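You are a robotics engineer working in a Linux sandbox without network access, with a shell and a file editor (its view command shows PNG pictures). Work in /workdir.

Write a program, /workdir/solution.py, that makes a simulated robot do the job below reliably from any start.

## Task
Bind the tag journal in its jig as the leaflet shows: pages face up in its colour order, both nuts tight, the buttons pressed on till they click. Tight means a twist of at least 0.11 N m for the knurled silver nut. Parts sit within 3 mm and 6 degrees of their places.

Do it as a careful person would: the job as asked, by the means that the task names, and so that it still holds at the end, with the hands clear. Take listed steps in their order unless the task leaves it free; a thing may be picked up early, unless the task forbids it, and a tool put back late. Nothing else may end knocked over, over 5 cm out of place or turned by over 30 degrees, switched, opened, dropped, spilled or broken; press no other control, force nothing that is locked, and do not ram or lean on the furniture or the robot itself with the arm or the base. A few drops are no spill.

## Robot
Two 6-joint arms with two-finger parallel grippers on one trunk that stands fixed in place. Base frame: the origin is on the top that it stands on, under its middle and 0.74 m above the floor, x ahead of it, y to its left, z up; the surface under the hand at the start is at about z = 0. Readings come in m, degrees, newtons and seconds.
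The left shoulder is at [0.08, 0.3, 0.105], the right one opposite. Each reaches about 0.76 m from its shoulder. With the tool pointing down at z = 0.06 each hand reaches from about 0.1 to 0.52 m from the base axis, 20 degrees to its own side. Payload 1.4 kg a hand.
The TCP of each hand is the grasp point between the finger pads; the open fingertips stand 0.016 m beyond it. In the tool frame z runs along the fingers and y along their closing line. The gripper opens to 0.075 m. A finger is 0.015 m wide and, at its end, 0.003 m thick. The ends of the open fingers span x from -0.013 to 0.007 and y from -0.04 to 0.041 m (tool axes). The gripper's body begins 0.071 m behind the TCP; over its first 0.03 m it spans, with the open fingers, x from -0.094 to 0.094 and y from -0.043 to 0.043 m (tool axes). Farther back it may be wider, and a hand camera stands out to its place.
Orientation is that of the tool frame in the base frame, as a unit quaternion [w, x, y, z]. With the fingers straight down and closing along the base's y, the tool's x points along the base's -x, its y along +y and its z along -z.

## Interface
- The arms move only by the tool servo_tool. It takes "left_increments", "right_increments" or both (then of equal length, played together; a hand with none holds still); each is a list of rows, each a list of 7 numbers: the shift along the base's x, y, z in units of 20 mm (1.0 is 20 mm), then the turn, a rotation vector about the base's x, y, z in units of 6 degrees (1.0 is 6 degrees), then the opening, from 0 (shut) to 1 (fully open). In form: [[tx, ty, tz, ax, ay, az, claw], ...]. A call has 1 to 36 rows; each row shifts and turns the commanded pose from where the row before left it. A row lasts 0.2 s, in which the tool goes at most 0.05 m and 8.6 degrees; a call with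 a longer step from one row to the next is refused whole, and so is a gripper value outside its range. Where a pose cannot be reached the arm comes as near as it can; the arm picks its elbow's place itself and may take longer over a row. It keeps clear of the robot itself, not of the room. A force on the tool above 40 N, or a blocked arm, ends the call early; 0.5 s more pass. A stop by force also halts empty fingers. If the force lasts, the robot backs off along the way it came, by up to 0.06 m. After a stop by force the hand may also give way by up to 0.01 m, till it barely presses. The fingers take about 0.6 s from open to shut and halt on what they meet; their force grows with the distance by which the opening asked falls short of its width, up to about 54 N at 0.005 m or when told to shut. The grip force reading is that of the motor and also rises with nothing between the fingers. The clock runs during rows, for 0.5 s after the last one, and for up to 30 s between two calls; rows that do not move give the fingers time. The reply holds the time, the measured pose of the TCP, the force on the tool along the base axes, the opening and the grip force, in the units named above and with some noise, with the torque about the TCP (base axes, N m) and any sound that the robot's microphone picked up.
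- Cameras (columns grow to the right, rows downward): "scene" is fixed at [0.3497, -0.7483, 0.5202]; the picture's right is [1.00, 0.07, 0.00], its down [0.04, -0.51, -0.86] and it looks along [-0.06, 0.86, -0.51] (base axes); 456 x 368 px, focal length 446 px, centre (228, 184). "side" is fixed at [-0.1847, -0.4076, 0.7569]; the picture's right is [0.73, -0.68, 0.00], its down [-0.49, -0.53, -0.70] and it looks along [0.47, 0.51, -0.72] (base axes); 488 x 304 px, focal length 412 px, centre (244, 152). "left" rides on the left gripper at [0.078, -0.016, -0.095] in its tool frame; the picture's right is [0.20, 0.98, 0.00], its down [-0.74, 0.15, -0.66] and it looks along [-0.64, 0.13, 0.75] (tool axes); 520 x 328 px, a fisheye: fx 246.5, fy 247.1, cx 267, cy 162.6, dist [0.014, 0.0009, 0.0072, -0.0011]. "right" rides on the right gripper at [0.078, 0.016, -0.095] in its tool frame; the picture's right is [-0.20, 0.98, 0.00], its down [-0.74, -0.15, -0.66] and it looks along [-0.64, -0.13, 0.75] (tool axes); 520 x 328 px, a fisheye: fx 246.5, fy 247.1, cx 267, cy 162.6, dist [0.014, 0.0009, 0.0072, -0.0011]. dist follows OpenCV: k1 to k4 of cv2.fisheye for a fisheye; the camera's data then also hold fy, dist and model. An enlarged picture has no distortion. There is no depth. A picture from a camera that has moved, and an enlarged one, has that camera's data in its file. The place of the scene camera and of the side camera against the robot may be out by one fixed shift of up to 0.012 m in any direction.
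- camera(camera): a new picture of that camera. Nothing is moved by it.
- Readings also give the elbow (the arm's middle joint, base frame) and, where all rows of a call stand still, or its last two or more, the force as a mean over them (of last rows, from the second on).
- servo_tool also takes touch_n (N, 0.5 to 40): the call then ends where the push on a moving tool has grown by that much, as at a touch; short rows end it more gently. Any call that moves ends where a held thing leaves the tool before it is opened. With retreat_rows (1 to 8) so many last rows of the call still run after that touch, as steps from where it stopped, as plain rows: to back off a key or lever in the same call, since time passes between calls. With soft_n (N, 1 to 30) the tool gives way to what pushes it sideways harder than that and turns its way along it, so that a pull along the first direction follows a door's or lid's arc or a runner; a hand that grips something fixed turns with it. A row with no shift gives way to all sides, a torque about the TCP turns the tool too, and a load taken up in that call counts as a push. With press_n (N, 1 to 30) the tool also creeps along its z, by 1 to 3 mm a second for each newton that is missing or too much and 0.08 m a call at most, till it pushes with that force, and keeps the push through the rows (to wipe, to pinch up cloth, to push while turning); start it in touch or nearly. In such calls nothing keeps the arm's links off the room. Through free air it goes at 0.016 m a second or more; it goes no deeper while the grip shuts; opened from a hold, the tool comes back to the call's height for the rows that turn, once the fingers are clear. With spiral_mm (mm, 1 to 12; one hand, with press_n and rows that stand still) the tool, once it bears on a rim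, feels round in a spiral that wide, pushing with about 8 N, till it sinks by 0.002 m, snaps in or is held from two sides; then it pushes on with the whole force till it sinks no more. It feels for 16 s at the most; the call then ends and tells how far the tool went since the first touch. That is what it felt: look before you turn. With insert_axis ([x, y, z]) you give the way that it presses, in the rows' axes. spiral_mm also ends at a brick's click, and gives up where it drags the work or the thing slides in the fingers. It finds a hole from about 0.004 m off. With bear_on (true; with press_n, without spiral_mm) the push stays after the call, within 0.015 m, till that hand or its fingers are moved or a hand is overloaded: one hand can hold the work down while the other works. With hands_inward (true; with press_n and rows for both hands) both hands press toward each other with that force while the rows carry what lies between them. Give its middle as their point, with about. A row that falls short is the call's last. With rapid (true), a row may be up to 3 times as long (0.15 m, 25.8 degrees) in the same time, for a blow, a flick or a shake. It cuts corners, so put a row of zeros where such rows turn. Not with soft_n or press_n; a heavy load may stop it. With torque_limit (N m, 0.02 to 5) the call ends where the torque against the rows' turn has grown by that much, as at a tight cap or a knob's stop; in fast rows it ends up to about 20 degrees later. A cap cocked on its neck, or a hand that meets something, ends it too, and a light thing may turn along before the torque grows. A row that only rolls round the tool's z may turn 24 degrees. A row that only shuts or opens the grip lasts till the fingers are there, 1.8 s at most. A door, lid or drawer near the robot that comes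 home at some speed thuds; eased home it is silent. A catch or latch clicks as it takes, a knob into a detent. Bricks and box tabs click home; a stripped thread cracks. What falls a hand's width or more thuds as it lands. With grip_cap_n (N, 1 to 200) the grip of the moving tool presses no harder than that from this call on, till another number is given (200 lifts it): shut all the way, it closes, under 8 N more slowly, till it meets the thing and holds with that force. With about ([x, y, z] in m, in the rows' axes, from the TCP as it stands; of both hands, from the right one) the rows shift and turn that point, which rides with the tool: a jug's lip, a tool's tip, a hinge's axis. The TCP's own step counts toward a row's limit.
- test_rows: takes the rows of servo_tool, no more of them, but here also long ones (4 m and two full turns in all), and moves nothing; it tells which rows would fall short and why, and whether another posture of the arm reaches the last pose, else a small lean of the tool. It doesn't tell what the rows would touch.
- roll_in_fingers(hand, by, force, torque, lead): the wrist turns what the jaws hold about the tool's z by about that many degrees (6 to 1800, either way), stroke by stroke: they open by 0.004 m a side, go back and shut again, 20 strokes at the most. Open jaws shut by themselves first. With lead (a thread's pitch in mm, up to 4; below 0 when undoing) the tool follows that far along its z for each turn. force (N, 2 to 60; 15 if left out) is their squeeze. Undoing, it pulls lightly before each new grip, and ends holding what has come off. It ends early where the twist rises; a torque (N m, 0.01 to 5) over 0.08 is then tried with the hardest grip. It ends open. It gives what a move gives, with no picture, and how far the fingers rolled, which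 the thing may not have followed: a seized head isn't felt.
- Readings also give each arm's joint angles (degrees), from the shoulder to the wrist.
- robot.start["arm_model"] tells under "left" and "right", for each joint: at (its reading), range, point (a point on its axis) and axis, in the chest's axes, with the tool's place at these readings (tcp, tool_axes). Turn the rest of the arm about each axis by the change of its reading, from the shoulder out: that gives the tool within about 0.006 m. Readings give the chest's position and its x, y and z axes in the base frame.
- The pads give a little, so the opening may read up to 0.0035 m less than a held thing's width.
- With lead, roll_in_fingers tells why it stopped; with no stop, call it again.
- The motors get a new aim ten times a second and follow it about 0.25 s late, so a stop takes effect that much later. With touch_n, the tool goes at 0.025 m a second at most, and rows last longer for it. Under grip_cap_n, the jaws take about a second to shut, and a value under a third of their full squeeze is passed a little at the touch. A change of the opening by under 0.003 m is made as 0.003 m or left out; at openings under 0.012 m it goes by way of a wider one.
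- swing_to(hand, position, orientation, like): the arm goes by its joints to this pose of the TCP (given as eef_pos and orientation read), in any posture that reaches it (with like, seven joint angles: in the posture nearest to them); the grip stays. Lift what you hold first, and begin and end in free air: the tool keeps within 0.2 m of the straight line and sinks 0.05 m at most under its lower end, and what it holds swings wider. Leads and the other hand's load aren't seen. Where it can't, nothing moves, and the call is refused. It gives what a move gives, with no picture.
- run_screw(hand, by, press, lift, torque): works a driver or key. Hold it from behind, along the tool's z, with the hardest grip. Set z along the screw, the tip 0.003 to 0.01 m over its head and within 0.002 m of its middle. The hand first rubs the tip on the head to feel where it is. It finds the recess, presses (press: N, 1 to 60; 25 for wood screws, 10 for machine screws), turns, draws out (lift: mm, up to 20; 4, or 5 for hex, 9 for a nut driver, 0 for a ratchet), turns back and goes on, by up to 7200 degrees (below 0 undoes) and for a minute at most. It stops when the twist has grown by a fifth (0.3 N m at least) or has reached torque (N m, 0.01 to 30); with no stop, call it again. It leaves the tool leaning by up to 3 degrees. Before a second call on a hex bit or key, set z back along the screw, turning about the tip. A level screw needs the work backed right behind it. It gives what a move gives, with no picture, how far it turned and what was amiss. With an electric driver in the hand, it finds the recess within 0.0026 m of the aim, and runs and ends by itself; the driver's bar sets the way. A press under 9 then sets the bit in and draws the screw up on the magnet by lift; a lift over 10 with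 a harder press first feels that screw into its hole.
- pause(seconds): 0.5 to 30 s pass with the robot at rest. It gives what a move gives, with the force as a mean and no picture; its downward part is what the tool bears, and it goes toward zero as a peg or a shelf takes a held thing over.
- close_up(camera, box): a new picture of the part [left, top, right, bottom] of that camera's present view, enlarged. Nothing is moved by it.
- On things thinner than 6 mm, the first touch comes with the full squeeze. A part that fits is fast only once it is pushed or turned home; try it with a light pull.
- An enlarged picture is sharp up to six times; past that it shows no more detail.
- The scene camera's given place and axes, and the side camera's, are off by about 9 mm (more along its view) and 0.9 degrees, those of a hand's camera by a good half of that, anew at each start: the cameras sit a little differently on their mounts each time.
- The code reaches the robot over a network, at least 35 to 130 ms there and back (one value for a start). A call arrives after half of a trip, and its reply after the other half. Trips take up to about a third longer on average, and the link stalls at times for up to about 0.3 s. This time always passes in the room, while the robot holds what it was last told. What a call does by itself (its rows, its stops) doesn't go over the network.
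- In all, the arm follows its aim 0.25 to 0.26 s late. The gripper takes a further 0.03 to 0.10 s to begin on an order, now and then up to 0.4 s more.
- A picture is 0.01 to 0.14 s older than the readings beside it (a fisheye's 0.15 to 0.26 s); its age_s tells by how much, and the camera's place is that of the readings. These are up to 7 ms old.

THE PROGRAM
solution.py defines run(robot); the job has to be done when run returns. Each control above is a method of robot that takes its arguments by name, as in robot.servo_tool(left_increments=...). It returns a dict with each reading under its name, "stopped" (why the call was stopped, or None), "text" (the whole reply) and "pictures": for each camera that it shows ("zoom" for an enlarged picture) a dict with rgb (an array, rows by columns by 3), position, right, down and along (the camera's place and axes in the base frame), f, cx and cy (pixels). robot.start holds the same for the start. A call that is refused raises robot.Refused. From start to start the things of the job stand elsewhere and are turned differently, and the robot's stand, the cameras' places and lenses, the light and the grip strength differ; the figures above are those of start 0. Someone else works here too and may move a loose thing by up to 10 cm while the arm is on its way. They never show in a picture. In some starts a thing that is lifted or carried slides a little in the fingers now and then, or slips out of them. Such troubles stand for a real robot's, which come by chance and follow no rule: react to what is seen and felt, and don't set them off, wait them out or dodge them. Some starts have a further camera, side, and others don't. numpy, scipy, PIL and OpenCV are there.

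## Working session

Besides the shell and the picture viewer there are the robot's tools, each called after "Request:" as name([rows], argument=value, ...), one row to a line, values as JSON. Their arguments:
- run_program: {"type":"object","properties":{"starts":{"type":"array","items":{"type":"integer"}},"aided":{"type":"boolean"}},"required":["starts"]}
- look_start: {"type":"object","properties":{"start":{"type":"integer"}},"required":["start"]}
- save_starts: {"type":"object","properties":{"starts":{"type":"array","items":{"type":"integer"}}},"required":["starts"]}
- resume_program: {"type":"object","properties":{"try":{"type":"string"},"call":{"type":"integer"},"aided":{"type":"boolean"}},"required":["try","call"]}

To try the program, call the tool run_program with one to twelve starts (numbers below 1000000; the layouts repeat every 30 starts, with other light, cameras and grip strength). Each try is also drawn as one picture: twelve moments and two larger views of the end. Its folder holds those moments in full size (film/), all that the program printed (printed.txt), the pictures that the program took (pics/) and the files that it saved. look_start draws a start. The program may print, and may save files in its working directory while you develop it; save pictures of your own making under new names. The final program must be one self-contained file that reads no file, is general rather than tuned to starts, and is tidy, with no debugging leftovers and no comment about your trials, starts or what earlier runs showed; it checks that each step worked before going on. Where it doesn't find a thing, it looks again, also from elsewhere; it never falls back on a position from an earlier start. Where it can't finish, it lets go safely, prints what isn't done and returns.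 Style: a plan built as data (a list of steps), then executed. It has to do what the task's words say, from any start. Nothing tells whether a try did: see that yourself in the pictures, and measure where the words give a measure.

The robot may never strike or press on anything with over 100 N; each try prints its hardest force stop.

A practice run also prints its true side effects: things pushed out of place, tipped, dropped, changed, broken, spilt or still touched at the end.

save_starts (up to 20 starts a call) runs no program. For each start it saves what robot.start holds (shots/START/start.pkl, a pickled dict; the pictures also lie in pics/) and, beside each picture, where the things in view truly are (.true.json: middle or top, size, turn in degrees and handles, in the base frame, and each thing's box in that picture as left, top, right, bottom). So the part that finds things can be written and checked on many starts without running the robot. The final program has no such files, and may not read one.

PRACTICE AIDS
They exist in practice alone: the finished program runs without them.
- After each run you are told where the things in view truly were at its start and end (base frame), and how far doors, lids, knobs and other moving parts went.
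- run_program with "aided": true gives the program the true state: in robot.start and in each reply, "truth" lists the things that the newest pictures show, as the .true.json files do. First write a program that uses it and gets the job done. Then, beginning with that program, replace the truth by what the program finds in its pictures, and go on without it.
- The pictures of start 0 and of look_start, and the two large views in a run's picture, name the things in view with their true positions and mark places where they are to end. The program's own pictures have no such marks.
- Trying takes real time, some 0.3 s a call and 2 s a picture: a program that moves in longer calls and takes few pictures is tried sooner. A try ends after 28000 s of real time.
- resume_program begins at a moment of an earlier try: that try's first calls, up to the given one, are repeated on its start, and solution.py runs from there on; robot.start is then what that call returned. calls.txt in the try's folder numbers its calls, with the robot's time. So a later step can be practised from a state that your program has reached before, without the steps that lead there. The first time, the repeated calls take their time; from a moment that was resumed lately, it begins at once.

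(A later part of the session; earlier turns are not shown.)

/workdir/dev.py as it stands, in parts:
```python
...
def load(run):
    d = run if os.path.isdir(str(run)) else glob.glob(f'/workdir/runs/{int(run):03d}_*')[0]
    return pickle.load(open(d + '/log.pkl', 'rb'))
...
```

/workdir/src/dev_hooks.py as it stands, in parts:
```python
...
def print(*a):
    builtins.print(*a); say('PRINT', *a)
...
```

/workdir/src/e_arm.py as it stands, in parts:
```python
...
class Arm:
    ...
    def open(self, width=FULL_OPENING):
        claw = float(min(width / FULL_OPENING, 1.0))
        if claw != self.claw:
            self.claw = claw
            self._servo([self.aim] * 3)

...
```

```bash
cd /workdir && cat src/dev_hooks.py src/dev_rec.py build.sh tr.py state.py; ls runs | tail -8
```

```text
# dev only: tracing by wrapping
import traceback, builtins
np.set_printoptions(suppress=True, linewidth=200, precision=1, floatmode='fixed')
DEV = dict(rec=None, fits=[], lines=[], last=None, sur=[])
def say(*a):
    DEV['lines'].append(f"[{len(DEV['rec'].log)-1}] " + ' '.join(map(str, a)))
def print(*a):
    builtins.print(*a); say('PRINT', *a)
def mmdeg(s): return np.asarray(s) / np.repeat([MM, DEG], 3)
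def wrap(cls, name, after=None, before=None):
    if not hasattr(cls, name): return
    f = getattr(cls, name)
    def g(self, *a, **k):
        pre = before(self, *a, **k) if before else None
        try: r = f(self, *a, **k)
        except Trouble as e:
            say('TROUBLE in', name, e); raise
        if after: after(self, r, pre, *a, **k)
        return r
    setattr(cls, name, g)
def _fit(v, s, pre, shape, start, cov):
    DEV['fits'].append(s)
    if s is not None and (v.picture.dist is None or s.quality > .7):
        sm, _ = v._visible(shape, s.pose)
        DEV['rec'].note(px=v.project(apply(s.pose, sm[:, :3])).astype(np.float16), sure=sm[:, 7] > 0, q=s.quality)
wrap(View, 'fit', _fit)
def _sur(b, r, pre, slopes, res, noise):
    if len(res) == 6: DEV['sur'].append(round(r))
wrap(Belief, 'surprise', _sur)
TRUE = {'spacer': 'spacer', 'nut': 'nut', 'red cover': 'red front', 'brass bar': 'brass'}
def true_of(thing, reply=None):
    r = reply or DEV['rec'].log[-1][2]; key = TRUE.get(thing.name, thing.name.replace(' page', ' tag'))
    c = [t for t in r.get('truth', []) if key in t['name']]
    if not c: return ''
    t = min(c, key=lambda t: np.linalg.norm(t['centre'] - thing.middle))
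    return f"T{np.round((t['centre'] - thing.middle) / MM).astype(int).tolist()} y{t['yaw']:.0f} t{t['tilt']:.0f}".replace(', ', ',')
def _pre(b, arm, picture, thing, *a, **k):
    DEV['fits'], DEV['sur'] = [], []; return thing.pose
def _obs(b, r, pre, arm, picture, thing, *a, **k):
    F = [s for s in DEV['fits'] if s]
    if r is not None or picture.dist is None:
        s = max(F, key=lambda s: s.quality) if F else None
        say('   obs' if picture.dist is None else '     wide', arm.side[0], thing.name, r, *(('q' + '/'.join(f'{s.quality*100:.0f}' for s in F), f'sh{s.share:.2f} chi' + '/'.join(map(str, DEV['sur'])), mmdeg(between(pre, s.pose)), 'at', thing.local[:3, 3] / MM, 'L' * int(thing.levelled), true_of(thing)) if s else ()))
wrap(Bench, 'observe', _obs, _pre)
def _id(b, r, pre, arm, attempts):
    DEV['rec'].log[-1][2]['camera'] = arm.geometry.camera; DEV['rec'].log[-1][2]['guess'] = attempts[0][0][0][1]
    say('  identify', b.bench.things[-1].name if r else None, attempts[0][0][0][1][:3, 3] / MM, sorted([round(float(n['q']), 2) for n in DEV['rec'].log[-1][2].get('notes', [])])[::-1][:3], true_of(b.bench.things[-1]) if r else '')
wrap(Scout, '_identify', _id)
def _servo(a, r, pre, path, **k):
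    extra = [l[:90] for l in a.reply['text'].split('\n') if not l.startswith(('left_', 'right_', 'chest', 'time_s', 'left joints allow', 'right joints allow', 'truth'))]
    say('   servo', a.side[0], len(path), *k.values(), 'tool', a.tool[:3, 3] / MM, 'lag', between(a.aim, a.geometry.read)[:3] / MM, 'F', np.round(a.reply.get(a.side + '_mean force', a.reading('force'))).astype(int), 'Mz', a.reading('moment')[2], 'op', round(a.reading('opening') / MM, 1), a.reading('finger_force'), *extra)
wrap(Arm, '_servo', _servo)
wrap(Arm, 'twist', lambda a, r, pre: say('  twist', round(r, 3)))
wrap(Planner, 'way', lambda p, r, pre, thing, *a: r[0].arm and say(' WAY', thing.name, thing.middle / MM, thing.pose[:3, 2] * 57, r[0].arm.side, 'cost', round(r[0].cost), 'z', r[0].start[:3, 2] * 57, 'x', r[0].start[:2, 0], 'op', round(r[0].opening / MM), '' if r[1] is None else ('REST', r[1][:3, 3] / MM)))
wrap(Binder, '_sinks', lambda b, r, pre, arm, goal: say(' SINKS', arm.held.name, r, 'from', pre, 'to', between(goal, arm.tool)[:3] / MM), lambda b, arm, goal: between(goal, arm.tool)[:3] / MM)
wrap(Binder, '_confirm', lambda b, r, pre, arm, thing, pins, seat: say(' SEATED', thing.name, mmdeg(between(pins.pose @ seat, thing.pose))))
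wrap(Binder, 'achieves', lambda b, r, pre, step: r and step in PLAN and snapshot(b, (1 + [id(s) for s in PLAN].index(id(step)), step.title)), lambda b, step: say('STEP', step.title))
def dev_run(robot, body):
    rec = DEV['rec'] = Recorder(robot, jpeg=True); t0 = time.process_time()
    try: body(rec)
    except Exception: print(traceback.format_exc()[-700:])
    finally:
        say('cpu', round(time.process_time() - t0)); rec.dump(); open('trace.txt', 'w').write('\n'.join(DEV['lines']) + '\n')
import sys, types, io, base64, zlib
def _module():
    sys.modules.setdefault(__name__, types.ModuleType(__name__)).__dict__.update(globals())
class _Pk(pickle.Pickler):
    def persistent_id(self, o): return 'robot' if isinstance(o, Recorder) else None
class _Un(pickle.Unpickler):
    def persistent_load(self, p): return DEV['rec']
    def find_class(self, m, n): return globals()[n] if isinstance(globals().get(n), type) and globals()[n].__module__ == __name__ else super().find_class(m, n)
def snapshot(b, tag=''):
    _module(); f = io.BytesIO()
    for arm in b.bench.arms: arm.reply = {k: v for k, v in arm.reply.items() if k != 'pictures'}; arm.lens.rgb = None
    _Pk(f).dump(b); n = len(DEV['rec'].log) - 1 + DEV.get('base', 0)
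    DEV.setdefault('states', {})[n] = (tag, zlib.compress(f.getvalue())); pickle.dump(DEV['states'], open('states.pkl', 'wb'))
    say('STATE', n, tag)
def restore():
    DEV['base'] = STATE_CALL
    b = _Un(io.BytesIO(zlib.decompress(base64.b64decode(STATE)))).load()
    for t in b.bench.things:
        t.shape = FRAME if t.name == 'jig' else t.kind.shape
    b.posts.shape, b.stud.shape = POSTS, STUD
    return b
_run = run
def _resume(robot):
    b = restore(); undone = list(itertools.dropwhile(b.achieves, PLAN[STATE_STEP:STATE_END]))
    b.achieves(LAST_STEP); print('undone', [s.title for s in undone])
def run(robot): dev_run(robot, _resume if 'STATE' in globals() else _run)

import pickle, time
class Recorder:
    def __init__(self, robot, jpeg=False):
        self._r = robot; self.start = robot.start; self.Refused = robot.Refused
        self.jpeg = jpeg
        self.log = [('start', {}, self._pack(robot.start))]
    def _pack(self, r):
        out = {k: v for k, v in r.items() if k != 'pictures'}
        out['pictures'] = {}
        for k, p in r.get('pictures', {}).items():
            q = {a: b for a, b in p.items() if a != 'rgb'}
            im = np.ascontiguousarray(np.asarray(p['rgb'])[..., ::-1])
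            q['png'] = (cv2.imencode('.jpg', im, [cv2.IMWRITE_JPEG_QUALITY, 96, cv2.IMWRITE_JPEG_SAMPLING_FACTOR, cv2.IMWRITE_JPEG_SAMPLING_FACTOR_444]) if self.jpeg else cv2.imencode('.png', im))[1].tobytes()
            out['pictures'][k] = q
        return out
    def __getattr__(self, name):
        f = getattr(self._r, name)
        def call(**kw):
            try:
                r = f(**kw)
            except self.Refused as e:
                self.log.append((name, kw, {'refused': str(e), 'pictures': {}}))
                raise
            self.log.append((name, kw, self._pack(r)))
            return r
        return call
    def note(self, **kw):
        self.log[-1][2].setdefault('notes', []).append(kw)
    def dump(self):
        pickle.dump(self.log, open('log.pkl', 'wb'))
#!/bin/bash
# usage: build.sh tail.py
cat src/[a-h]_*.py src/dev_rec.py src/dev_hooks.py "$@" > solution.py
python -c "import ast;ast.parse(open('solution.py').read())"
#!/usr/bin/env python
# tr.py RUN[:start] [lo..hi] [-g regex] [-w width]: a run's trace (default: digest)
import sys,glob,re
a=sys.argv[1:]; r,*s=a[0].split(':'); W=int(a[a.index('-w')+1]) if '-w' in a else 175
for d in sorted(glob.glob(f"runs/{int(r):03d}_start{s[0] if s else '*'}"),key=lambda d:int(d.split('start')[1])):
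    try: L=open(d+'/trace.txt').read().split('\n')
    except OSError: print(d,'no trace'); continue
    L=[re.sub(r' +',' ',l).replace('[ ','[') for l in L]
    rng=[t for t in a[1:] if re.fullmatch(r'\d+\.\.\d+',t)]
    if rng or '-g' in a:
        g=a[a.index('-g')+1] if '-g' in a else r'^(?!.* wide )'
        if not s: print('==',d)
        for l in L:
            m=re.match(r'\[(\d+)\]',l)
            if m and (not rng or any(int(t.split('..')[0])<=int(m[1])<=int(t.split('..')[1]) for t in rng)) and re.search(g,l): print(l[:W])
    else:
        c=lambda g:sum(bool(re.search(g,l)) for l in L); steps=[l for l in L if ' STEP ' in l]
        print(f"== {d[5:]} calls {L[-2]} survey {steps[1].split()[0] if len(steps)>1 else '-'} idNone {c('identify None')} miss {c('SINKS.*False')} rests {c('REST')} obsFalse {c('obs .*False')} heard {[re.search('heard: *(.*)',l)[1][:12] for l in L if 'heard' in l]}")
        last=None
        for l in L:
            t=l.split(' ',1)[-1]
            if ('PRINT' in l or 'Error' in l) and t!=last and 'is bound' not in l: print('   ',l[:W].replace('PRINT ','')); last=t
            m=re.search(r'identify.*T\[(.*)\]',l)
            if m and max(abs(int(v)) for v in m[1].split(','))>25: print('    FALSE?',l[:W])
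#!/usr/bin/env python
# state.py RUNDIR [call [steps]]: lists the snapshots, or writes src/state.py
import sys,pickle,base64
S=pickle.load(open(sys.argv[1]+'/states.pkl','rb'))
if len(sys.argv)<3: print({k:v[0][1].replace('thread the ','').replace(' on the posts','') for k,v in S.items()})
else:
    tag,data=S[int(sys.argv[2])]
    open('src/state.py','w').write(f"\nSTATE_CALL = {sys.argv[2]}\nSTATE_STEP = {tag[0]}\nSTATE_END = {tag[0]+int(sys.argv[3]) if len(sys.argv)>3 else 99}\nSTATE = {base64.b64encode(data)!r}\n")
019_start0
020_start0
021_start0
022_start0
023_start0
024_start0
024_start1
024_start2
```

```bash
cd /workdir && ./tr.py 24 && ./tr.py 24:0 -g 'STEP|SEATED|SINKS' -w 110
```

```text
== 024_start0 calls [1085] cpu 96 survey [80] idNone 20 miss 2 rests 0 obsFalse 24 heard ['snap', 'snap']
    [324] thread the teal page on the posts: the teal page is not seen in its place
== 024_start1 calls [1045] cpu 119 survey [84] idNone 29 miss 0 rests 2 obsFalse 17 heard ['snap', 'snap']
    [301] thread the teal page on the posts: the teal page is not seen in its place
    [521] thread the red cover on the posts: the red cover sits awkwardly in the fingers
== 024_start2 calls [804] cpu 233 survey [87] idNone 34 miss 1 rests 0 obsFalse 5 heard []
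    [768] set on the second nut: the right arm did not get where it was to go
    [804] Not done: set on the second nut; tighten the second nut; try the first nut again; press on the teal button; press on the cream button
[0] STEP find the parts
[80] STEP thread the black page on the posts
[105] SINKS black page True from [0.9 -1.2 3.5] to [-0.0 -0.2 -3.6]
[110] SEATED black page [0.4 0.0 0.9 0.3 0.2 0.0]
[110] STEP thread the spacer on the posts
[134] SINKS spacer True from [-0.2 -0.0 4.2] to [0.5 0.3 -5.9]
[139] SEATED spacer [-0.0 0.2 0.5 -0.5 0.0 -0.2]
[139] STEP thread the pink page on the posts
[164] SINKS pink page True from [-0.8 -0.0 3.6] to [-0.1 -0.5 -7.5]
[176] SEATED pink page [-0.1 -0.3 0.2 -0.1 0.2 -0.9]
[176] STEP thread the spacer on the posts
[201] SINKS spacer True from [-0.2 -0.0 2.3] to [0.3 0.1 -4.1]
[213] SEATED spacer [0.6 0.9 0.2 -0.4 0.1 0.1]
[213] STEP thread the cream page on the posts
[237] SINKS cream page True from [-0.5 -0.4 3.6] to [0.1 0.2 -5.4]
[249] SEATED cream page [-0.2 0.4 0.5 -0.2 0.0 -0.4]
[249] STEP thread the spacer on the posts
[272] SINKS spacer True from [-0.4 0.9 3.0] to [0.2 -0.3 -3.8]
[286] SEATED spacer [-0.0 2.5 -1.1 0.2 0.4 -0.5]
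[286] STEP thread the teal page on the posts
[309] SINKS teal page True from [0.1 0.2 2.5] to [-0.5 -0.3 -3.9]
[355] SINKS teal page True from [-0.2 0.2 3.9] to [0.2 0.4 -4.0]
[362] SEATED teal page [-0.1 0.2 0.0 -0.4 0.0 -0.2]
[362] STEP thread the spacer on the posts
[385] SINKS spacer True from [0.2 0.3 2.5] to [0.1 -0.3 -4.9]
[397] SEATED spacer [0.2 0.4 0.1 -0.7 0.4 0.5]
[397] STEP thread the yellow page on the posts
[420] SINKS yellow page True from [0.1 -0.2 2.8] to [0.0 -0.5 -4.6]
[432] SEATED yellow page [-0.9 -0.0 0.2 -0.3 0.0 -0.4]
[432] STEP thread the spacer on the posts
[457] SINKS spacer True from [0.6 0.3 4.2] to [0.4 0.3 -7.0]
[469] SEATED spacer [0.1 2.5 -1.2 -0.5 -0.2 -0.6]
[469] STEP thread the purple page on the posts
[494] SINKS purple page False from [0.1 -0.6 3.3] to [0.4 0.5 -5.0]
[505] SINKS purple page True from [0.6 0.1 2.7] to [0.2 -0.4 -3.8]
[517] SEATED purple page [0.3 0.6 -0.2 -0.4 0.1 0.2]
[517] STEP thread the spacer on the posts
[541] SINKS spacer True from [-0.7 -0.5 3.0] to [0.1 -0.1 -5.9]
[553] SEATED spacer [0.2 0.3 -0.2 -0.6 0.3 0.2]
[553] STEP thread the red cover on the posts
[577] SINKS red cover True from [-0.5 0.0 4.0] to [1.0 -0.2 -3.8]
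[582] SEATED red cover [-0.3 0.1 0.2 -0.6 -0.1 -0.0]
[582] STEP thread the brass bar on the posts
[604] SINKS brass bar True from [0.4 -0.8 2.4] to [0.0 -0.5 -4.0]
[609] SEATED brass bar [-0.0 0.2 -0.1 -0.7 -0.1 -0.0]
[609] STEP set on the first nut
[640] SINKS nut False from [0.1 0.6 4.4] to [-1.1 -0.4 -2.4]
[651] SINKS nut True from [-0.6 1.4 3.0] to [0.2 0.8 -5.4]
[654] SEATED nut [-0.2 0.0 -0.0 -0.2 0.0 0.0]
[654] STEP tighten the first nut
[802] STEP set on the second nut
[825] SINKS nut True from [-0.3 0.2 2.6] to [0.2 -0.1 -3.9]
[828] SEATED nut [-0.0 -0.1 -0.0 0.1 -0.2 0.0]
[828] STEP tighten the second nut
[996] STEP try the first nut again
[1015] STEP press on the teal button
[1040] SINKS teal button True from [1.5 0.2 4.0] to [0.0 0.8 -4.2]
[1048] STEP press on the cream button
[1072] SINKS cream button True from [-0.8 0.7 2.5] to [0.2 -0.8 -3.7]
[1080] STEP take the hands away
```

```bash
cd /workdir && ./tr.py 24:0 156..176 229..249 300..326 -w 150
```

```text
[156] obs r pink page True q97 sh0.50 chi0 [-0.0 0.0 0.0 -0.1 -0.1 -0.0] at [2.2 0.6 15.0] T[2,-1,1] y-90 t1
[156] obs r jig True q98 sh0.15 chi3 [-1.0 0.3 0.3 0.1 0.1 0.1] at [347.2 34.0 12.6] L 
[156] obs r posts None
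[157] servo r 6 tool [348.3 34.0 83.8] lag [-0.3 0.6 1.2] F [1 1 1] Mz 0.0 op 55.4 26.4
[158] obs r pink page True q96 sh0.50 chi0 [-0.0 -0.0 0.0 0.0 0.0 -0.0] at [2.1 0.6 14.9] T[0,-1,0] y-90 t0
[158] obs r jig True q96 sh0.15 chi1 [0.0 0.1 -0.0 0.0 -0.0 0.1] at [347.2 34.0 12.6] L 
[158] obs r posts None
[159] servo r 5 tool [348.2 33.4 81.2] lag [-0.5 -0.0 0.5] F [-2 -2 0] Mz 0.05 op 55.4 25.4
[160] obs r pink page True q94 sh0.48 chi0 [-0.0 -0.0 -0.0 -0.0 -0.0 -0.0] at [2.2 0.6 14.9] T[1,0,0] y-90 t0
[160] obs r jig True q95 sh0.15 chi1 [0.2 -0.0 -0.2 -0.0 -0.0 0.1] at [347.2 34.0 12.6] L 
[160] obs r posts None
[161] servo r 5 tool [348.0 33.7 79.4] lag [-0.8 0.3 0.9] F [0 0 2] Mz 0.02 op 55.4 26.3
[162] servo r 5 tool [348.6 33.8 75.8] lag [-0.6 0.7 -0.2] F [-2 -2 0] Mz 0.03 op 55.4 25.6
[163] servo r 5 tool [348.5 33.2 74.2] lag [-0.7 0.3 0.7] F [1 1 1] Mz 0.03 op 55.4 26.4
[164] servo r 5 tool [348.5 32.8 70.1] lag [-0.8 -0.1 -0.9] F [5 6 2] Mz -0.01 op 55.4 26.1
[164] SINKS pink page True from [-0.8 -0.0 3.6] to [-0.1 -0.5 -7.5]
[165] servo r 6 tool [347.8 32.9 68.2] lag [-0.8 -0.5 5.0] F [4 4 12] Mz 0.03 op 55.4 26.1
[166] servo r 11 tool [347.9 33.0 68.5] lag [-1.4 0.3 3.8] F [-4 -4 5] Mz 0.05 op 55.4 25.9
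[167] servo r 3 tool [347.6 33.2 68.1] lag [-1.0 -0.2 4.9] F [0 -1 9] Mz 0.08 op 55.4 26.3
[168] servo r 19 tool [348.6 32.3 68.2] lag [-1.1 -0.0 3.5] F [-5 -5 5] Mz 0.05 op 55.4 26.1
[169] servo r 4 tool [348.1 32.5 68.0] lag [-0.5 -0.9 4.8] F [0 0 10] Mz 0.01 op 55.4 26.4
[170] servo r 19 tool [348.6 32.4 68.4] lag [-1.4 0.4 3.7] F [-5 -5 4] Mz 0.03 op 55.4 26.8
[171] servo r 4 tool [347.8 33.1 68.2] lag [-0.8 -0.3 5.0] F [3 4 12] Mz 0.02 op 55.4 25.9
[172] servo r 19 tool [349.2 32.3 68.3] lag [-1.2 0.7 3.6] F [-6 -4 3] Mz -0.04 op 55.4 26.0
[173] servo r 12 tool [348.4 32.4 37.3] lag [-0.2 -1.0 1.2] F [1 1 2] Mz -0.02 op 55.2 24.8
[174] servo r 3 tool [348.2 32.3 36.9] lag [-0.4 -1.1 0.8] F [1 1 1] Mz 0.0 op 66.2 0.0
[175] servo r 7 tool [348.5 32.9 60.9] lag [0.3 0.6 -1.0] F [-1 -2 -3] Mz -0.03 op 66.2 0.1
[176] obs r pink page True q100 sh0.58 chi1 [-0.2 -0.8 0.5 -0.1 0.2 -1.0] at [347.8 33.5 18.3] T[0,-1,0] y-91 t0
[176] SEATED pink page [-0.1 -0.3 0.2 -0.1 0.2 -0.9]
[176] STATE 176 (4, 'thread the pink page on the posts')
[176] STEP thread the spacer on the posts
[176] WAY spacer [232.3 124.2 18.6] [-0.0 0.0 57.0] left cost 12 z [0.0 -0.0 -57.0] x [-0.0 1.0] op 74 
[229] obs l cream page True q97 sh0.37 chi0 [-0.0 0.0 -0.0 -0.0 -0.1 0.1] at [1.5 -1.0 14.9] T[0,-2,0] y-90 t0
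[229] obs l jig True q96 sh0.40 chi2 [0.4 0.5 -0.0 0.1 -0.1 0.1] at [347.2 34.0 12.6] L 
[229] obs l posts True q97 sh0.58 chi1 [0.1 0.3 0.4 -0.0 0.0 0.0] at [348.0 34.2 12.6] 
[230] servo l 6 tool [348.0 32.5 83.1] lag [-1.1 -0.2 0.7] F [3 -4 1] Mz 0.05 op 55.4 21.0
[231] obs l cream page True q97 sh0.38 chi0 [0.0 -0.1 -0.1 -0.1 0.0 -0.0] at [1.4 -1.0 14.9] T[1,-1,0] y-90 t0
[231] obs l jig True q95 sh0.39 chi1 [-0.1 -0.0 -0.3 0.0 0.0 0.0] at [347.2 34.0 12.6] L 
[231] obs l posts True q94 sh0.49 chi0 [0.0 0.0 0.0 -0.0 0.0 0.0] at [348.0 34.2 12.6] 
[232] servo l 5 tool [348.6 32.9 80.9] lag [-0.5 0.1 0.5] F [2 -3 1] Mz 0.04 op 55.4 21.1
[233] obs l cream page True q95 sh0.39 chi0 [0.0 -0.1 -0.1 -0.1 0.0 -0.0] at [1.4 -1.0 14.9] T[1,0,0] y-90 t0
[233] obs l jig True q95 sh0.39 chi1 [0.0 -0.3 -0.2 -0.0 0.0 0.0] at [347.2 34.0 12.6] L 
[233] obs l posts True q98 sh0.46 chi0 [0.0 -0.1 -0.1 -0.0 0.0 -0.0] at [348.0 34.2 12.6] 
[234] servo l 5 tool [349.1 33.1 79.6] lag [-0.1 -0.1 1.4] F [1 -1 1] Mz 0.03 op 55.4 20.6
[235] servo l 5 tool [349.5 33.3 77.6] lag [0.3 0.2 1.9] F [1 -1 1] Mz 0.05 op 55.4 20.9
[236] servo l 5 tool [349.2 32.7 75.1] lag [0.2 -0.1 1.9] F [-4 4 -1] Mz 0.01 op 55.4 20.9
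[237] servo l 5 tool [349.2 33.0 72.0] lag [0.2 0.1 1.3] F [1 -1 1] Mz 0.06 op 55.4 19.8
[237] SINKS cream page True from [-0.5 -0.4 3.6] to [0.1 0.2 -5.4]
[238] servo l 6 tool [349.7 33.2 67.9] lag [0.6 0.5 5.0] F [3 -5 11] Mz 0.07 op 55.4 20.1
[239] servo l 11 tool [349.1 32.6 68.3] lag [-0.7 0.6 3.9] F [-4 5 3] Mz 0.03 op 55.4 21.0
[240] servo l 3 tool [349.2 32.9 68.1] lag [0.1 0.2 5.2] F [3 -3 9] Mz 0.03 op 55.4 21.2
[241] servo l 19 tool [349.3 32.8 68.5] lag [-0.8 1.1 4.1] F [-4 4 1] Mz 0.01 op 55.4 21.0
[242] servo l 4 tool [349.2 32.9 68.2] lag [0.2 0.2 5.3] F [4 -5 9] Mz 0.03 op 55.4 21.1
[243] servo l 19 tool [349.8 33.0 68.4] lag [-0.7 1.7 3.9] F [-5 5 3] Mz 0.0 op 55.4 20.8
[244] servo l 4 tool [349.3 32.9 67.9] lag [0.3 0.2 5.0] F [3 -4 10] Mz 0.06 op 55.4 20.6
[245] servo l 19 tool [349.8 32.7 68.3] lag [-1.1 1.8 3.8] F [-6 5 2] Mz 0.0 op 55.4 20.8
[246] servo l 11 tool [349.8 33.6 41.6] lag [0.7 0.8 0.9] F [0 -1 1] Mz 0.03 op 55.5 20.8
[247] servo l 3 tool [350.2 32.9 41.5] lag [1.1 0.1 0.8] F [-1 0 1] Mz 0.06 op 65.5 0.1
[248] servo l 7 tool [351.8 32.0 64.4] lag [1.5 -0.9 -2.0] F [0 0 -2] Mz 0.04 op 65.5 0.2
[249] obs l cream page True q92 sh0.89 chi2 [-0.4 0.8 1.0 -0.1 0.1 -0.5] at [347.8 34.7 24.1] T[1,0,0] y-90 t0
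[249] SEATED cream page [-0.2 0.4 0.5 -0.2 0.0 -0.4]
[249] STATE 249 (6, 'thread the cream page on the posts')
[249] STEP thread the spacer on the posts
[249] WAY spacer [232.3 68.3 18.5] [0.0 -0.0 57.0] left cost 12 z [-0.0 0.0 -57.0] x [-0.0 1.0] op 74 
[300] obs l teal page True q91 sh0.31 chi0 [-0.0 -0.1 -0.3 -0.0 -0.1 0.0] at [0.9 -1.1 13.9] T[1,0,1] y-91 t0
[300] obs l jig True q87 sh0.54 chi0 [0.3 0.2 -0.2 0.0 -0.0 0.0] at [347.1 34.2 12.6] L 
[300] obs l posts False q37 sh0.76 chi4 [0.7 0.5 0.8 -0.0 0.0 0.2] at [347.1 34.2 12.6] 
[301] servo l 8 tool [347.3 32.7 83.4] lag [-1.0 -0.5 -1.9] F [2 -3 0] Mz 0.04 op 55.5 21.2
[302] obs l teal page True q94 sh0.38 chi0 [-0.0 -0.1 -0.1 -0.0 -0.1 0.1] at [0.8 -1.1 13.9] T[0,-1,0] y-90 t0
[302] obs l jig True q89 sh0.39 chi2 [0.7 0.4 0.3 0.0 -0.1 0.1] at [347.1 34.2 12.6] L 
[302] obs l posts False q34 sh0.45 chi3 [0.8 0.4 0.1 -0.0 0.0 0.1] at [347.1 34.2 12.6] 
[303] servo l 5 tool [348.6 33.2 81.0] lag [0.3 0.1 -0.3] F [2 -3 0] Mz 0.03 op 55.5 21.2
[304] obs l teal page True q95 sh0.39 chi0 [0.1 -0.1 -0.2 -0.1 -0.0 -0.0] at [0.8 -1.1 13.8] T[0,-1,1] y-90 t0
[304] obs l jig True q91 sh0.39 chi1 [-0.2 -0.0 -0.1 0.0 0.0 0.0] at [347.1 34.2 12.6] L 
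[304] obs l posts False q36 sh0.39 chi2 [0.7 0.1 0.0 -0.0 0.0 0.1] at [347.1 34.2 12.6] 
[305] servo l 4 tool [348.2 33.5 79.0] lag [0.0 0.2 -0.4] F [4 -5 1] Mz 0.01 op 55.5 21.0
[306] obs l teal page True q96 sh0.40 chi0 [0.0 -0.1 -0.1 0.0 0.0 -0.0] at [0.8 -1.0 13.9] T[1,-1,0] y-90 t0
[306] obs l jig True q91 sh0.38 chi2 [-0.1 -0.3 0.1 -0.0 0.0 0.0] at [347.1 34.2 12.6] L 
[306] obs l posts False q40 sh0.35 chi2 [0.7 0.1 -0.0 -0.0 0.0 0.1] at [347.1 34.2 12.6] 
[307] servo l 5 tool [348.0 32.6 76.7] lag [-0.2 -0.9 0.1] F [4 -4 1] Mz 0.0 op 55.5 21.5
[308] servo l 5 tool [348.4 33.8 74.0] lag [0.1 -0.1 -0.1] F [3 -3 1] Mz 0.04 op 55.5 20.8
[309] servo l 5 tool [347.7 32.9 72.6] lag [-0.5 -0.7 1.0] F [3 -3 1] Mz 0.02 op 55.5 21.0
[309] SINKS teal page True from [0.1 0.2 2.5] to [-0.5 -0.3 -3.9]
[310] servo l 7 tool [348.9 33.5 69.7] lag [0.7 0.4 7.7] F [3 -5 13] Mz 0.05 op 55.5 20.9
[311] servo l 11 tool [349.2 33.6 69.8] lag [0.4 1.2 6.3] F [-5 3 7] Mz -0.05 op 55.5 21.5
[312] servo l 3 tool [348.6 33.5 69.4] lag [0.5 0.4 7.4] F [3 -4 14] Mz 0.03 op 55.5 20.7
[313] servo l 19 tool [349.1 33.4 69.8] lag [-0.1 1.3 6.3] F [-4 4 7] Mz 0.02 op 55.5 21.1
[314] servo l 4 tool [348.9 33.9 69.5] lag [0.8 0.8 7.4] F [2 -6 14] Mz 0.02 op 55.5 20.7
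[315] servo l 19 tool [349.2 33.7 69.6] lag [-0.3 2.0 6.1] F [1 -3 12] Mz 0.01 op 55.5 21.3
[316] servo l 4 tool [348.9 33.8 69.4] lag [0.8 0.7 7.3] F [2 -4 14] Mz 0.02 op 55.5 21.0
[317] servo l 19 tool [349.2 33.6 69.8] lag [-0.6 2.2 6.3] F [-3 1 7] Mz -0.03 op 55.5 21.1
[318] servo l 8 tool [347.6 35.4 63.1] lag [-0.5 2.4 16.9] F [-2 -4 29] Mz -0.01 op 55.5 21.4
[319] servo l 3 tool [348.9 34.2 49.1] lag [0.7 1.0 2.9] F [-1 -1 8] Mz 0.04 op 66.5 0.0
[320] servo l 7 tool [350.4 33.1 73.5] lag [1.5 -1.2 -0.6] F [-2 1 -2] Mz 0.03 op 66.5 0.1
[321] obs l teal page False q39/37/45 sh0.64 chi16/6 [-1.7 -9.1 12.3 11.9 -7.1 4.2] at [347.1 34.2 29.1] T[3,1,14] y-89 t15
[322] servo l 7 tool [350.9 34.2 99.2] lag [0.6 0.7 0.9] F [-3 2 -2] Mz 0.02 op 66.5 0.1
[323] obs l teal page False q37/32/45 sh0.59 chi16/17 [-1.5 -7.4 9.1 10.0 -2.4 1.8] at [347.1 34.2 29.1] T[3,1,14] y-89 t15
[324] servo l 7 tool [350.6 35.2 124.1] lag [-0.3 0.8 -0.2] F [-3 2 -2] Mz 0.06 op 66.5 0.1
[324] TROUBLE in _confirm the teal page is not seen in its place
[324] PRINT thread the teal page on the posts: the teal page is not seen in its place
[325] servo l 7 tool [350.3 36.4 123.4] lag [-0.2 1.1 -0.8] F [0 -1 -1] Mz 0.02 op 66.5 0.0
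[326] servo r 7 tool [269.9 -459.2 122.2] lag [-0.5 -0.5 -0.4] F [2 -1 1] Mz -0.01 op 66.2 0.0
```

```bash
cd /workdir && ls -la runs/024_start0 && ls runs/024_start0/pics | wc -l && ls runs/024_start0/pics | sed 's/[0-9]*_//' | sort | uniq -c && python - <<'E'
import pickle,collections
L=pickle.load(open('runs/024_start0/log.pkl','rb'))
c=collections.Counter((n,tuple(r['pictures'])) for n,k,r in L); print(c)
t=collections.Counter()
for (n0,k0,r0),(n,k,r) in zip(L,L[1:]):
    if 'time_s' in r and 'time_s' in r0: t[n]+=r['time_s']-r0['time_s']
print(t)
print([ (n,r.get('time_s')) for n,k,r in L[100:112]])
E
ls -la --time-style=full-iso runs/024_start0/pics | sed -n '4,12p;400,404p' | awk '{print $7,$9}'; head -20 runs/024_start0/calls.txt | cut -c1-150
```

```text
total 45156
drwxr-xr-x  4 agent agent     4096 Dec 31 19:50 .
drwxr-xr-x 39 agent agent     4096 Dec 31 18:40 ..
-rw-r--r--  1 agent agent    24394 Jan  1  1970 calls.txt
drwxr-xr-x  2 agent agent     4096 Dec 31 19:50 film
-rw-r--r--  1 agent agent  1473853 Jan  1  1970 film.png
-rw-r--r--  1 agent agent 38622875 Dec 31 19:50 log.pkl
drwxr-xr-x  2 agent agent    24576 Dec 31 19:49 pics
-rw-r--r--  1 agent agent       96 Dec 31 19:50 printed.txt
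-rw-r--r--  1 agent agent    89759 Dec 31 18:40 solution.py
-rw-r--r--  1 agent agent  5836176 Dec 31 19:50 states.pkl
-rw-r--r--  1 agent agent   142934 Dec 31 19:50 trace.txt
656
     21 left.json
     21 left.png
     21 right.json
     21 right.png
      1 scene.json
      1 scene.png
      1 side.json
      1 side.png
    284 zoom.json
    284 zoom.png
Counter({('servo_tool', ()): 709, ('close_up', ('zoom',)): 284, ('pause', ()): 52, ('camera', ('left',)): 20, ('camera', ('right',)): 20, ('start', ('scene', 'right', 'left', 'side')): 1})
Counter({'servo_tool': 1078.5000000000002, 'pause': 55.399999999999864})
[('servo_tool', 177.3), ('close_up', None), ('servo_tool', 179.1), ('servo_tool', 180.7), ('servo_tool', 182.2), ('servo_tool', 183.8), ('servo_tool', 185.6), ('servo_tool', 188.7), ('servo_tool', 190.1), ('servo_tool', 192.1), ('close_up', None), ('servo_tool', 196.5)]
00:00:00.000000000 000_left.json
00:00:00.000000000 000_left.png
00:00:00.000000000 000_right.json
00:00:00.000000000 000_right.png
00:00:00.000000000 000_scene.json
00:00:00.000000000 000_scene.png
00:00:00.000000000 000_side.json
00:00:00.000000000 000_side.png
00:00:00.000000000 004_left.json
00:00:00.000000000 462_zoom.json
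00:00:00.000000000 462_zoom.png
00:00:00.000000000 478_zoom.json
00:00:00.000000000 478_zoom.png
00:00:00.000000000 481_left.json
1 4.8 s servo_tool
2 11.4 s servo_tool
3 11.4 s camera
4 12.6 s close_up
5 12.8 s close_up
6 13.2 s close_up
7 13.4 s close_up
8 14.0 s close_up
9 15.8 s close_up
10 17.6 s close_up
11 19.6 s close_up
12 21.5 s close_up
13 26.8 s servo_tool
14 26.9 s camera
15 27.6 s close_up
16 28.3 s close_up
17 28.5 s close_up
18 29.2 s close_up
19 29.5 s close_up
20 31.2 s close_up
```

```bash
cd /workdir && ./tr.py 24:0 632..680 770..802 -w 140 | grep -v 'obs . jig\|obs . posts'; ./tr.py 24 -g 'twist|STEP t[ir]' -w 40 | awk '{printf "%s ", ($2=="twist")?$3:"\n"$0}'
```

```text
[632] servo l 7 tool [329.1 36.1 85.8] lag [0.2 -0.4 -0.5] F [-3 2 -1] Mz -0.02 op 13.8 53.4
[633] obs l nut True q91 sh0.81 chi0 [0.1 0.2 -0.3 -0.4 0.6 0.0] at [1.5 -1.0 18.7] T[1,2,0] y-103 t1
[634] servo l 4 tool [329.1 36.6 85.7] lag [0.1 0.4 1.4] F [-1 1 1] Mz -0.02 op 13.8 54.3
[635] obs l nut True q94 sh0.80 chi0 [0.1 0.2 -0.4 -0.4 0.4 0.0] at [1.4 -1.0 18.8] T[1,2,1] y-103 t1
[636] servo l 5 tool [329.6 36.8 81.6] lag [0.7 0.7 -0.9] F [2 -2 1] Mz 0.04 op 13.8 54.3
[637] servo l 5 tool [329.0 36.6 80.7] lag [0.6 0.9 0.7] F [4 -3 5] Mz 0.01 op 13.8 54.5
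[638] servo l 5 tool [327.9 35.9 79.9] lag [-0.5 0.4 2.5] F [3 -1 10] Mz 0.02 op 13.8 54.0
[639] servo l 5 tool [327.8 35.8 79.5] lag [-1.1 0.2 4.6] F [-1 1 9] Mz 0.03 op 13.8 54.4
[640] servo l 5 tool [327.8 35.7 78.9] lag [-1.8 -0.1 6.5] F [2 1 14] Mz 0.02 op 13.8 53.6
[640] SINKS nut False from [0.1 0.6 4.4] to [-1.1 -0.4 -2.4]
[641] servo l 8 tool [334.9 44.1 91.8] lag [-0.5 -1.2 -1.5] F [2 -2 -1] Mz 0.05 op 13.8 53.3
[642] obs l nut True q90 sh0.80 chi0 [0.1 0.2 -0.3 -0.4 0.5 -0.0] at [1.3 -0.9 18.8] T[0,2,1] y-103 t1
[643] servo l 5 tool [329.3 33.5 90.8] lag [-0.1 0.0 0.5] F [-5 4 -2] Mz 0.0 op 13.8 54.5
[644] obs l nut True q93 sh0.78 chi0 [0.0 0.1 -0.1 -0.2 0.5 -0.0] at [1.2 -0.7 18.7] T[3,3,0] y-104 t1
[645] servo l 7 tool [329.1 33.4 88.2] lag [-0.1 -0.2 1.9] F [0 1 2] Mz -0.02 op 13.8 54.1
[646] obs l nut True q94 sh0.81 chi0 [-0.0 -0.0 0.0 -0.3 0.4 0.0] at [1.2 -0.9 18.7] T[2,3,0] y-103 t1
[647] servo l 5 tool [328.9 34.3 84.3] lag [-0.3 0.7 -0.0] F [1 0 2] Mz -0.03 op 13.8 53.7
[648] obs l nut True q94 sh0.81 chi0 [0.0 0.1 -0.2 -0.2 0.5 0.0] at [1.2 -0.9 18.7] T[1,2,0] y-103 t1
[649] servo l 5 tool [328.8 33.7 82.2] lag [-0.4 0.1 0.2] F [0 0 2] Mz -0.05 op 13.8 54.3
[650] servo l 5 tool [329.2 33.3 81.0] lag [-0.3 -0.1 1.5] F [0 1 3] Mz 0.02 op 13.8 53.8
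[651] servo l 5 tool [329.5 34.1 76.0] lag [-0.1 0.6 -1.0] F [4 -3 3] Mz 0.01 op 13.8 54.3
[651] SINKS nut True from [-0.6 1.4 3.0] to [0.2 0.8 -5.4]
[652] servo l 3 tool [329.8 33.8 76.3] lag [0.2 0.3 -0.7] F [-1 1 0] Mz 0.03 op 25.9 0.1
[653] servo l 7 tool [329.3 33.4 99.2] lag [-0.5 -0.5 -2.0] F [1 0 -2] Mz 0.0 op 25.9 0.2
[654] obs l nut True q94 sh1.00 chi0 [-0.3 -0.1 0.1 -1.3 0.4 0.1] at [329.4 32.2 56.6] T[1,2,1] y-103 t0
[654] SEATED nut [-0.2 0.0 -0.0 -0.2 0.0 0.0]
[654] STATE 654 (16, 'set on the first nut')
[654] STEP tighten the first nut
[655] servo l 7 tool [329.3 34.9 96.1] lag [0.1 0.5 0.5] F [1 -1 2] Mz -0.02 op 25.9 0.1
[656] servo l 3 tool [329.0 34.0 96.1] lag [-0.3 -0.7 0.3] F [-1 1 0] Mz -0.04 op 28.8 0.1
[657] obs l nut True q92 sh1.00 chi3 [0.5 -1.7 1.4 -1.2 0.9 0.3] at [329.6 34.1 54.3] T[0,0,3] y-103 t0
[658] servo l 10 tool [330.0 33.9 73.9] lag [0.2 -0.0 0.3] F [1 -1 1] Mz -0.03 op 28.8 0.1
[659] obs l nut True q93 sh1.00 chi2 [0.0 -1.5 2.1 -1.3 0.8 0.1] at [329.8 33.8 54.4] T[0,0,3] y-103 t0
[660] servo l 3 tool [331.0 33.8 73.2] lag [1.2 -0.0 -0.4] F [2 -2 1] Mz 0.03 op 28.8 0.1
[661] servo l 5 200 tool [330.1 34.4 73.1] lag [-0.3 0.6 -0.3] F [0 0 0] Mz 0.01 op 13.8 53.6
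[663] servo l 37 0.17 tool [328.8 32.4 72.5] lag [-0.6 -0.8 0.3] F [4 -5 0] Mz 0.09 op 13.8 53.8
[665] twist 0.083
[666] servo l 3 tool [328.7 32.4 72.2] lag [-0.7 -0.8 0.0] F [0 0 0] Mz -0.01 op 28.8 0.0
[667] obs l nut True q94 sh1.00 chi1 [0.5 0.4 1.5 1.5 -1.7 0.2] at [329.7 33.7 54.7] T[1,0,2] y56 t0
[669] servo l 37 tool [330.0 34.6 73.7] lag [0.1 0.9 -0.0] F [-3 2 -1] Mz -0.02 op 28.8 0.0
[670] obs l nut True q91 sh1.00 chi2 [0.5 -0.3 1.2 -1.5 0.9 0.1] at [329.8 34.0 54.9] T[1,0,2] y56 t0
[671] servo l 3 tool [328.9 33.6 73.8] lag [-0.9 -0.4 0.2] F [-4 3 -2] Mz -0.07 op 28.8 0.1
[672] servo l 5 200 tool [328.7 33.6 73.9] lag [-0.6 -0.2 0.2] F [-1 0 0] Mz 0.0 op 14.7 54.0
[674] servo l 37 0.17 tool [330.5 34.0 73.7] lag [-0.4 -0.5 1.3] F [2 -3 2] Mz 0.05 op 14.7 53.7
[676] twist 0.073
[677] servo l 3 tool [330.2 34.4 73.0] lag [-0.7 -0.1 0.6] F [2 -3 1] Mz 0.06 op 28.7 0.0
[678] obs l nut True q94 sh1.00 chi3 [1.2 1.2 0.6 1.4 -1.4 0.0] at [330.0 34.1 54.7] T[1,0,2] y-148 t0
[680] servo l 37 tool [330.2 34.3 73.0] lag [-0.4 -0.2 -0.3] F [4 -3 1] Mz -0.01 op 28.7 0.0
[770] servo l 3 tool [329.4 33.9 74.0] lag [-0.8 -0.7 0.5] F [-3 3 -1] Mz -0.02 op 28.7 0.2
[771] servo l 5 200 tool [329.5 34.3 74.1] lag [-0.3 0.0 0.3] F [-3 2 0] Mz -0.06 op 13.8 53.9
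[772] servo l 37 0.17 tool [329.9 33.8 73.1] lag [0.0 0.0 0.0] F [-4 4 0] Mz -0.03 op 13.8 54.2 stopped in row 32 (left hand): the torque gr
[773] servo l 3 tool [329.9 33.7 73.2] lag [0.0 -0.1 0.1] F [-1 1 0] Mz 0.01 op 28.8 0.0
[774] obs l nut True q85 sh0.83 chi1 [-0.1 -0.6 -1.8 0.8 -0.9 0.1] at [330.3 34.7 52.3] T[1,-1,0] y-142 t0
[775] servo l 33 tool [331.1 36.8 71.3] lag [0.7 1.8 -1.9] F [5 -5 1] Mz -0.05 op 28.8 0.1
[776] obs l nut True q91 sh0.85 chi1 [0.2 0.1 -1.3 -0.4 0.8 0.1] at [330.2 34.5 52.2] T[1,-1,0] y-142 t0
[777] servo l 4 tool [331.1 33.0 74.7] lag [1.0 -1.6 1.1] F [-2 2 -1] Mz -0.03 op 28.8 0.2
[778] servo l 5 200 tool [329.0 34.0 74.1] lag [-1.6 0.2 -0.0] F [3 -2 1] Mz -0.05 op 13.9 54.0
[780] servo l 37 0.17 tool [331.4 34.2 72.8] lag [0.2 -0.8 0.8] F [4 -4 2] Mz 0.18 op 14.6 54.2
[782] twist 0.167
[783] servo l 3 tool [331.7 34.4 72.7] lag [0.5 -0.6 0.7] F [0 0 0] Mz -0.02 op 28.6 0.1
[784] obs l nut True q91 sh0.82 chi1 [-0.5 -0.9 -0.9 1.2 -1.4 -0.1] at [330.0 34.5 52.2] T[1,0,0] y134 t0
[786] servo l 37 tool [328.8 33.4 73.5] lag [-0.8 -0.7 -0.1] F [-3 2 -1] Mz -0.04 op 28.6 0.0
[787] obs l nut True q89 sh0.82 chi1 [0.4 0.4 -1.6 -0.6 0.7 0.2] at [330.1 34.4 51.7] T[1,0,1] y134 t0
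[788] servo l 4 tool [329.7 33.7 74.3] lag [-0.4 -0.7 0.7] F [-3 2 -2] Mz -0.02 op 28.6 0.1
[789] servo l 5 200 tool [329.6 33.9 74.5] lag [-0.3 -0.2 0.6] F [-2 1 0] Mz 0.08 op 14.2 53.9
[790] servo l 37 0.17 tool [329.1 33.4 74.6] lag [0.0 0.0 0.0] F [4 -3 3] Mz 0.03 op 14.2 54.1 stopped in row 3 (left hand): the torque grew
[791] servo l 3 tool [329.0 33.4 74.1] lag [-0.1 0.0 -0.5] F [4 -3 1] Mz -0.02 op 29.1 0.1
[792] obs l nut True q92 sh0.83 chi1 [-0.2 0.4 -1.0 -0.8 0.0 0.1] at [330.0 34.4 51.6] T[1,1,1] y131 t0
[793] servo l 3 tool [328.9 34.5 72.2] lag [-1.2 0.0 -1.4] F [5 -3 1] Mz -0.03 op 29.1 0.1
[794] obs l nut True q92 sh0.82 chi1 [0.2 0.3 -0.3 -1.2 0.7 0.1] at [330.2 34.5 51.8] T[1,1,1] y131 t0
[795] servo l 4 tool [330.3 33.8 73.4] lag [0.2 -0.7 -0.1] F [-3 1 -2] Mz -0.05 op 29.1 0.1
[796] servo l 5 200 tool [329.7 34.1 73.5] lag [-0.5 -0.1 0.0] F [0 0 0] Mz -0.01 op 14.1 53.7
[798] servo l 37 0.17 tool [330.6 34.7 73.0] lag [0.1 0.0 1.2] F [2 -4 2] Mz 0.29 op 14.2 54.2
[800] twist 0.24
[801] servo l 3 tool [330.8 34.4 72.9] lag [0.3 -0.3 1.1] F [0 0 0] Mz 0.07 op 29.1 0.0
[802] servo l 7 tool [332.5 33.8 98.3] lag [1.7 -0.6 0.5] F [-2 3 -2] Mz 0.01 op 29.1 0.0
[802] STATE 802 (17, 'tighten the first nut')
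[802] STEP set on the second nut
[802] WAY nut [66.7 -100.9 7.5] [-2.1 2.2 56.9] left cost 17 z [2.1 -2.2 -56.9] x [1.0 0.2] op 34 

== runs/024_start0 
[654] STEP tighten the first nut 0.083 0.073 0.067 0.053 0.057 0.07 0.077 0.05 0.063 0.1 0.167 0.24 
[828] STEP tighten the second nut 0.037 0.053 0.033 0.087 0.05 0.053 0.017 0.043 0.043 0.063 0.117 0.103 0.197 
[996] STEP try the first nut again 0.437 
== runs/024_start1 
[644] STEP tighten the first nut 0.047 0.033 0.057 0.077 0.073 0.063 0.073 0.05 0.05 0.087 0.157 0.203 0.23 
[822] STEP tighten the second nut 0.053 0.053 0.033 0.053 0.07 0.05 0.05 0.07 0.067 0.05 0.14 
[961] STEP try the first nut again 
== runs/024_start2 
[573] STEP tighten the first nut 0.063 0.033 0.057 0.023 0.05 0.063 0.07 0.07 0.057 0.09 0.167 0.14 0.25 
```

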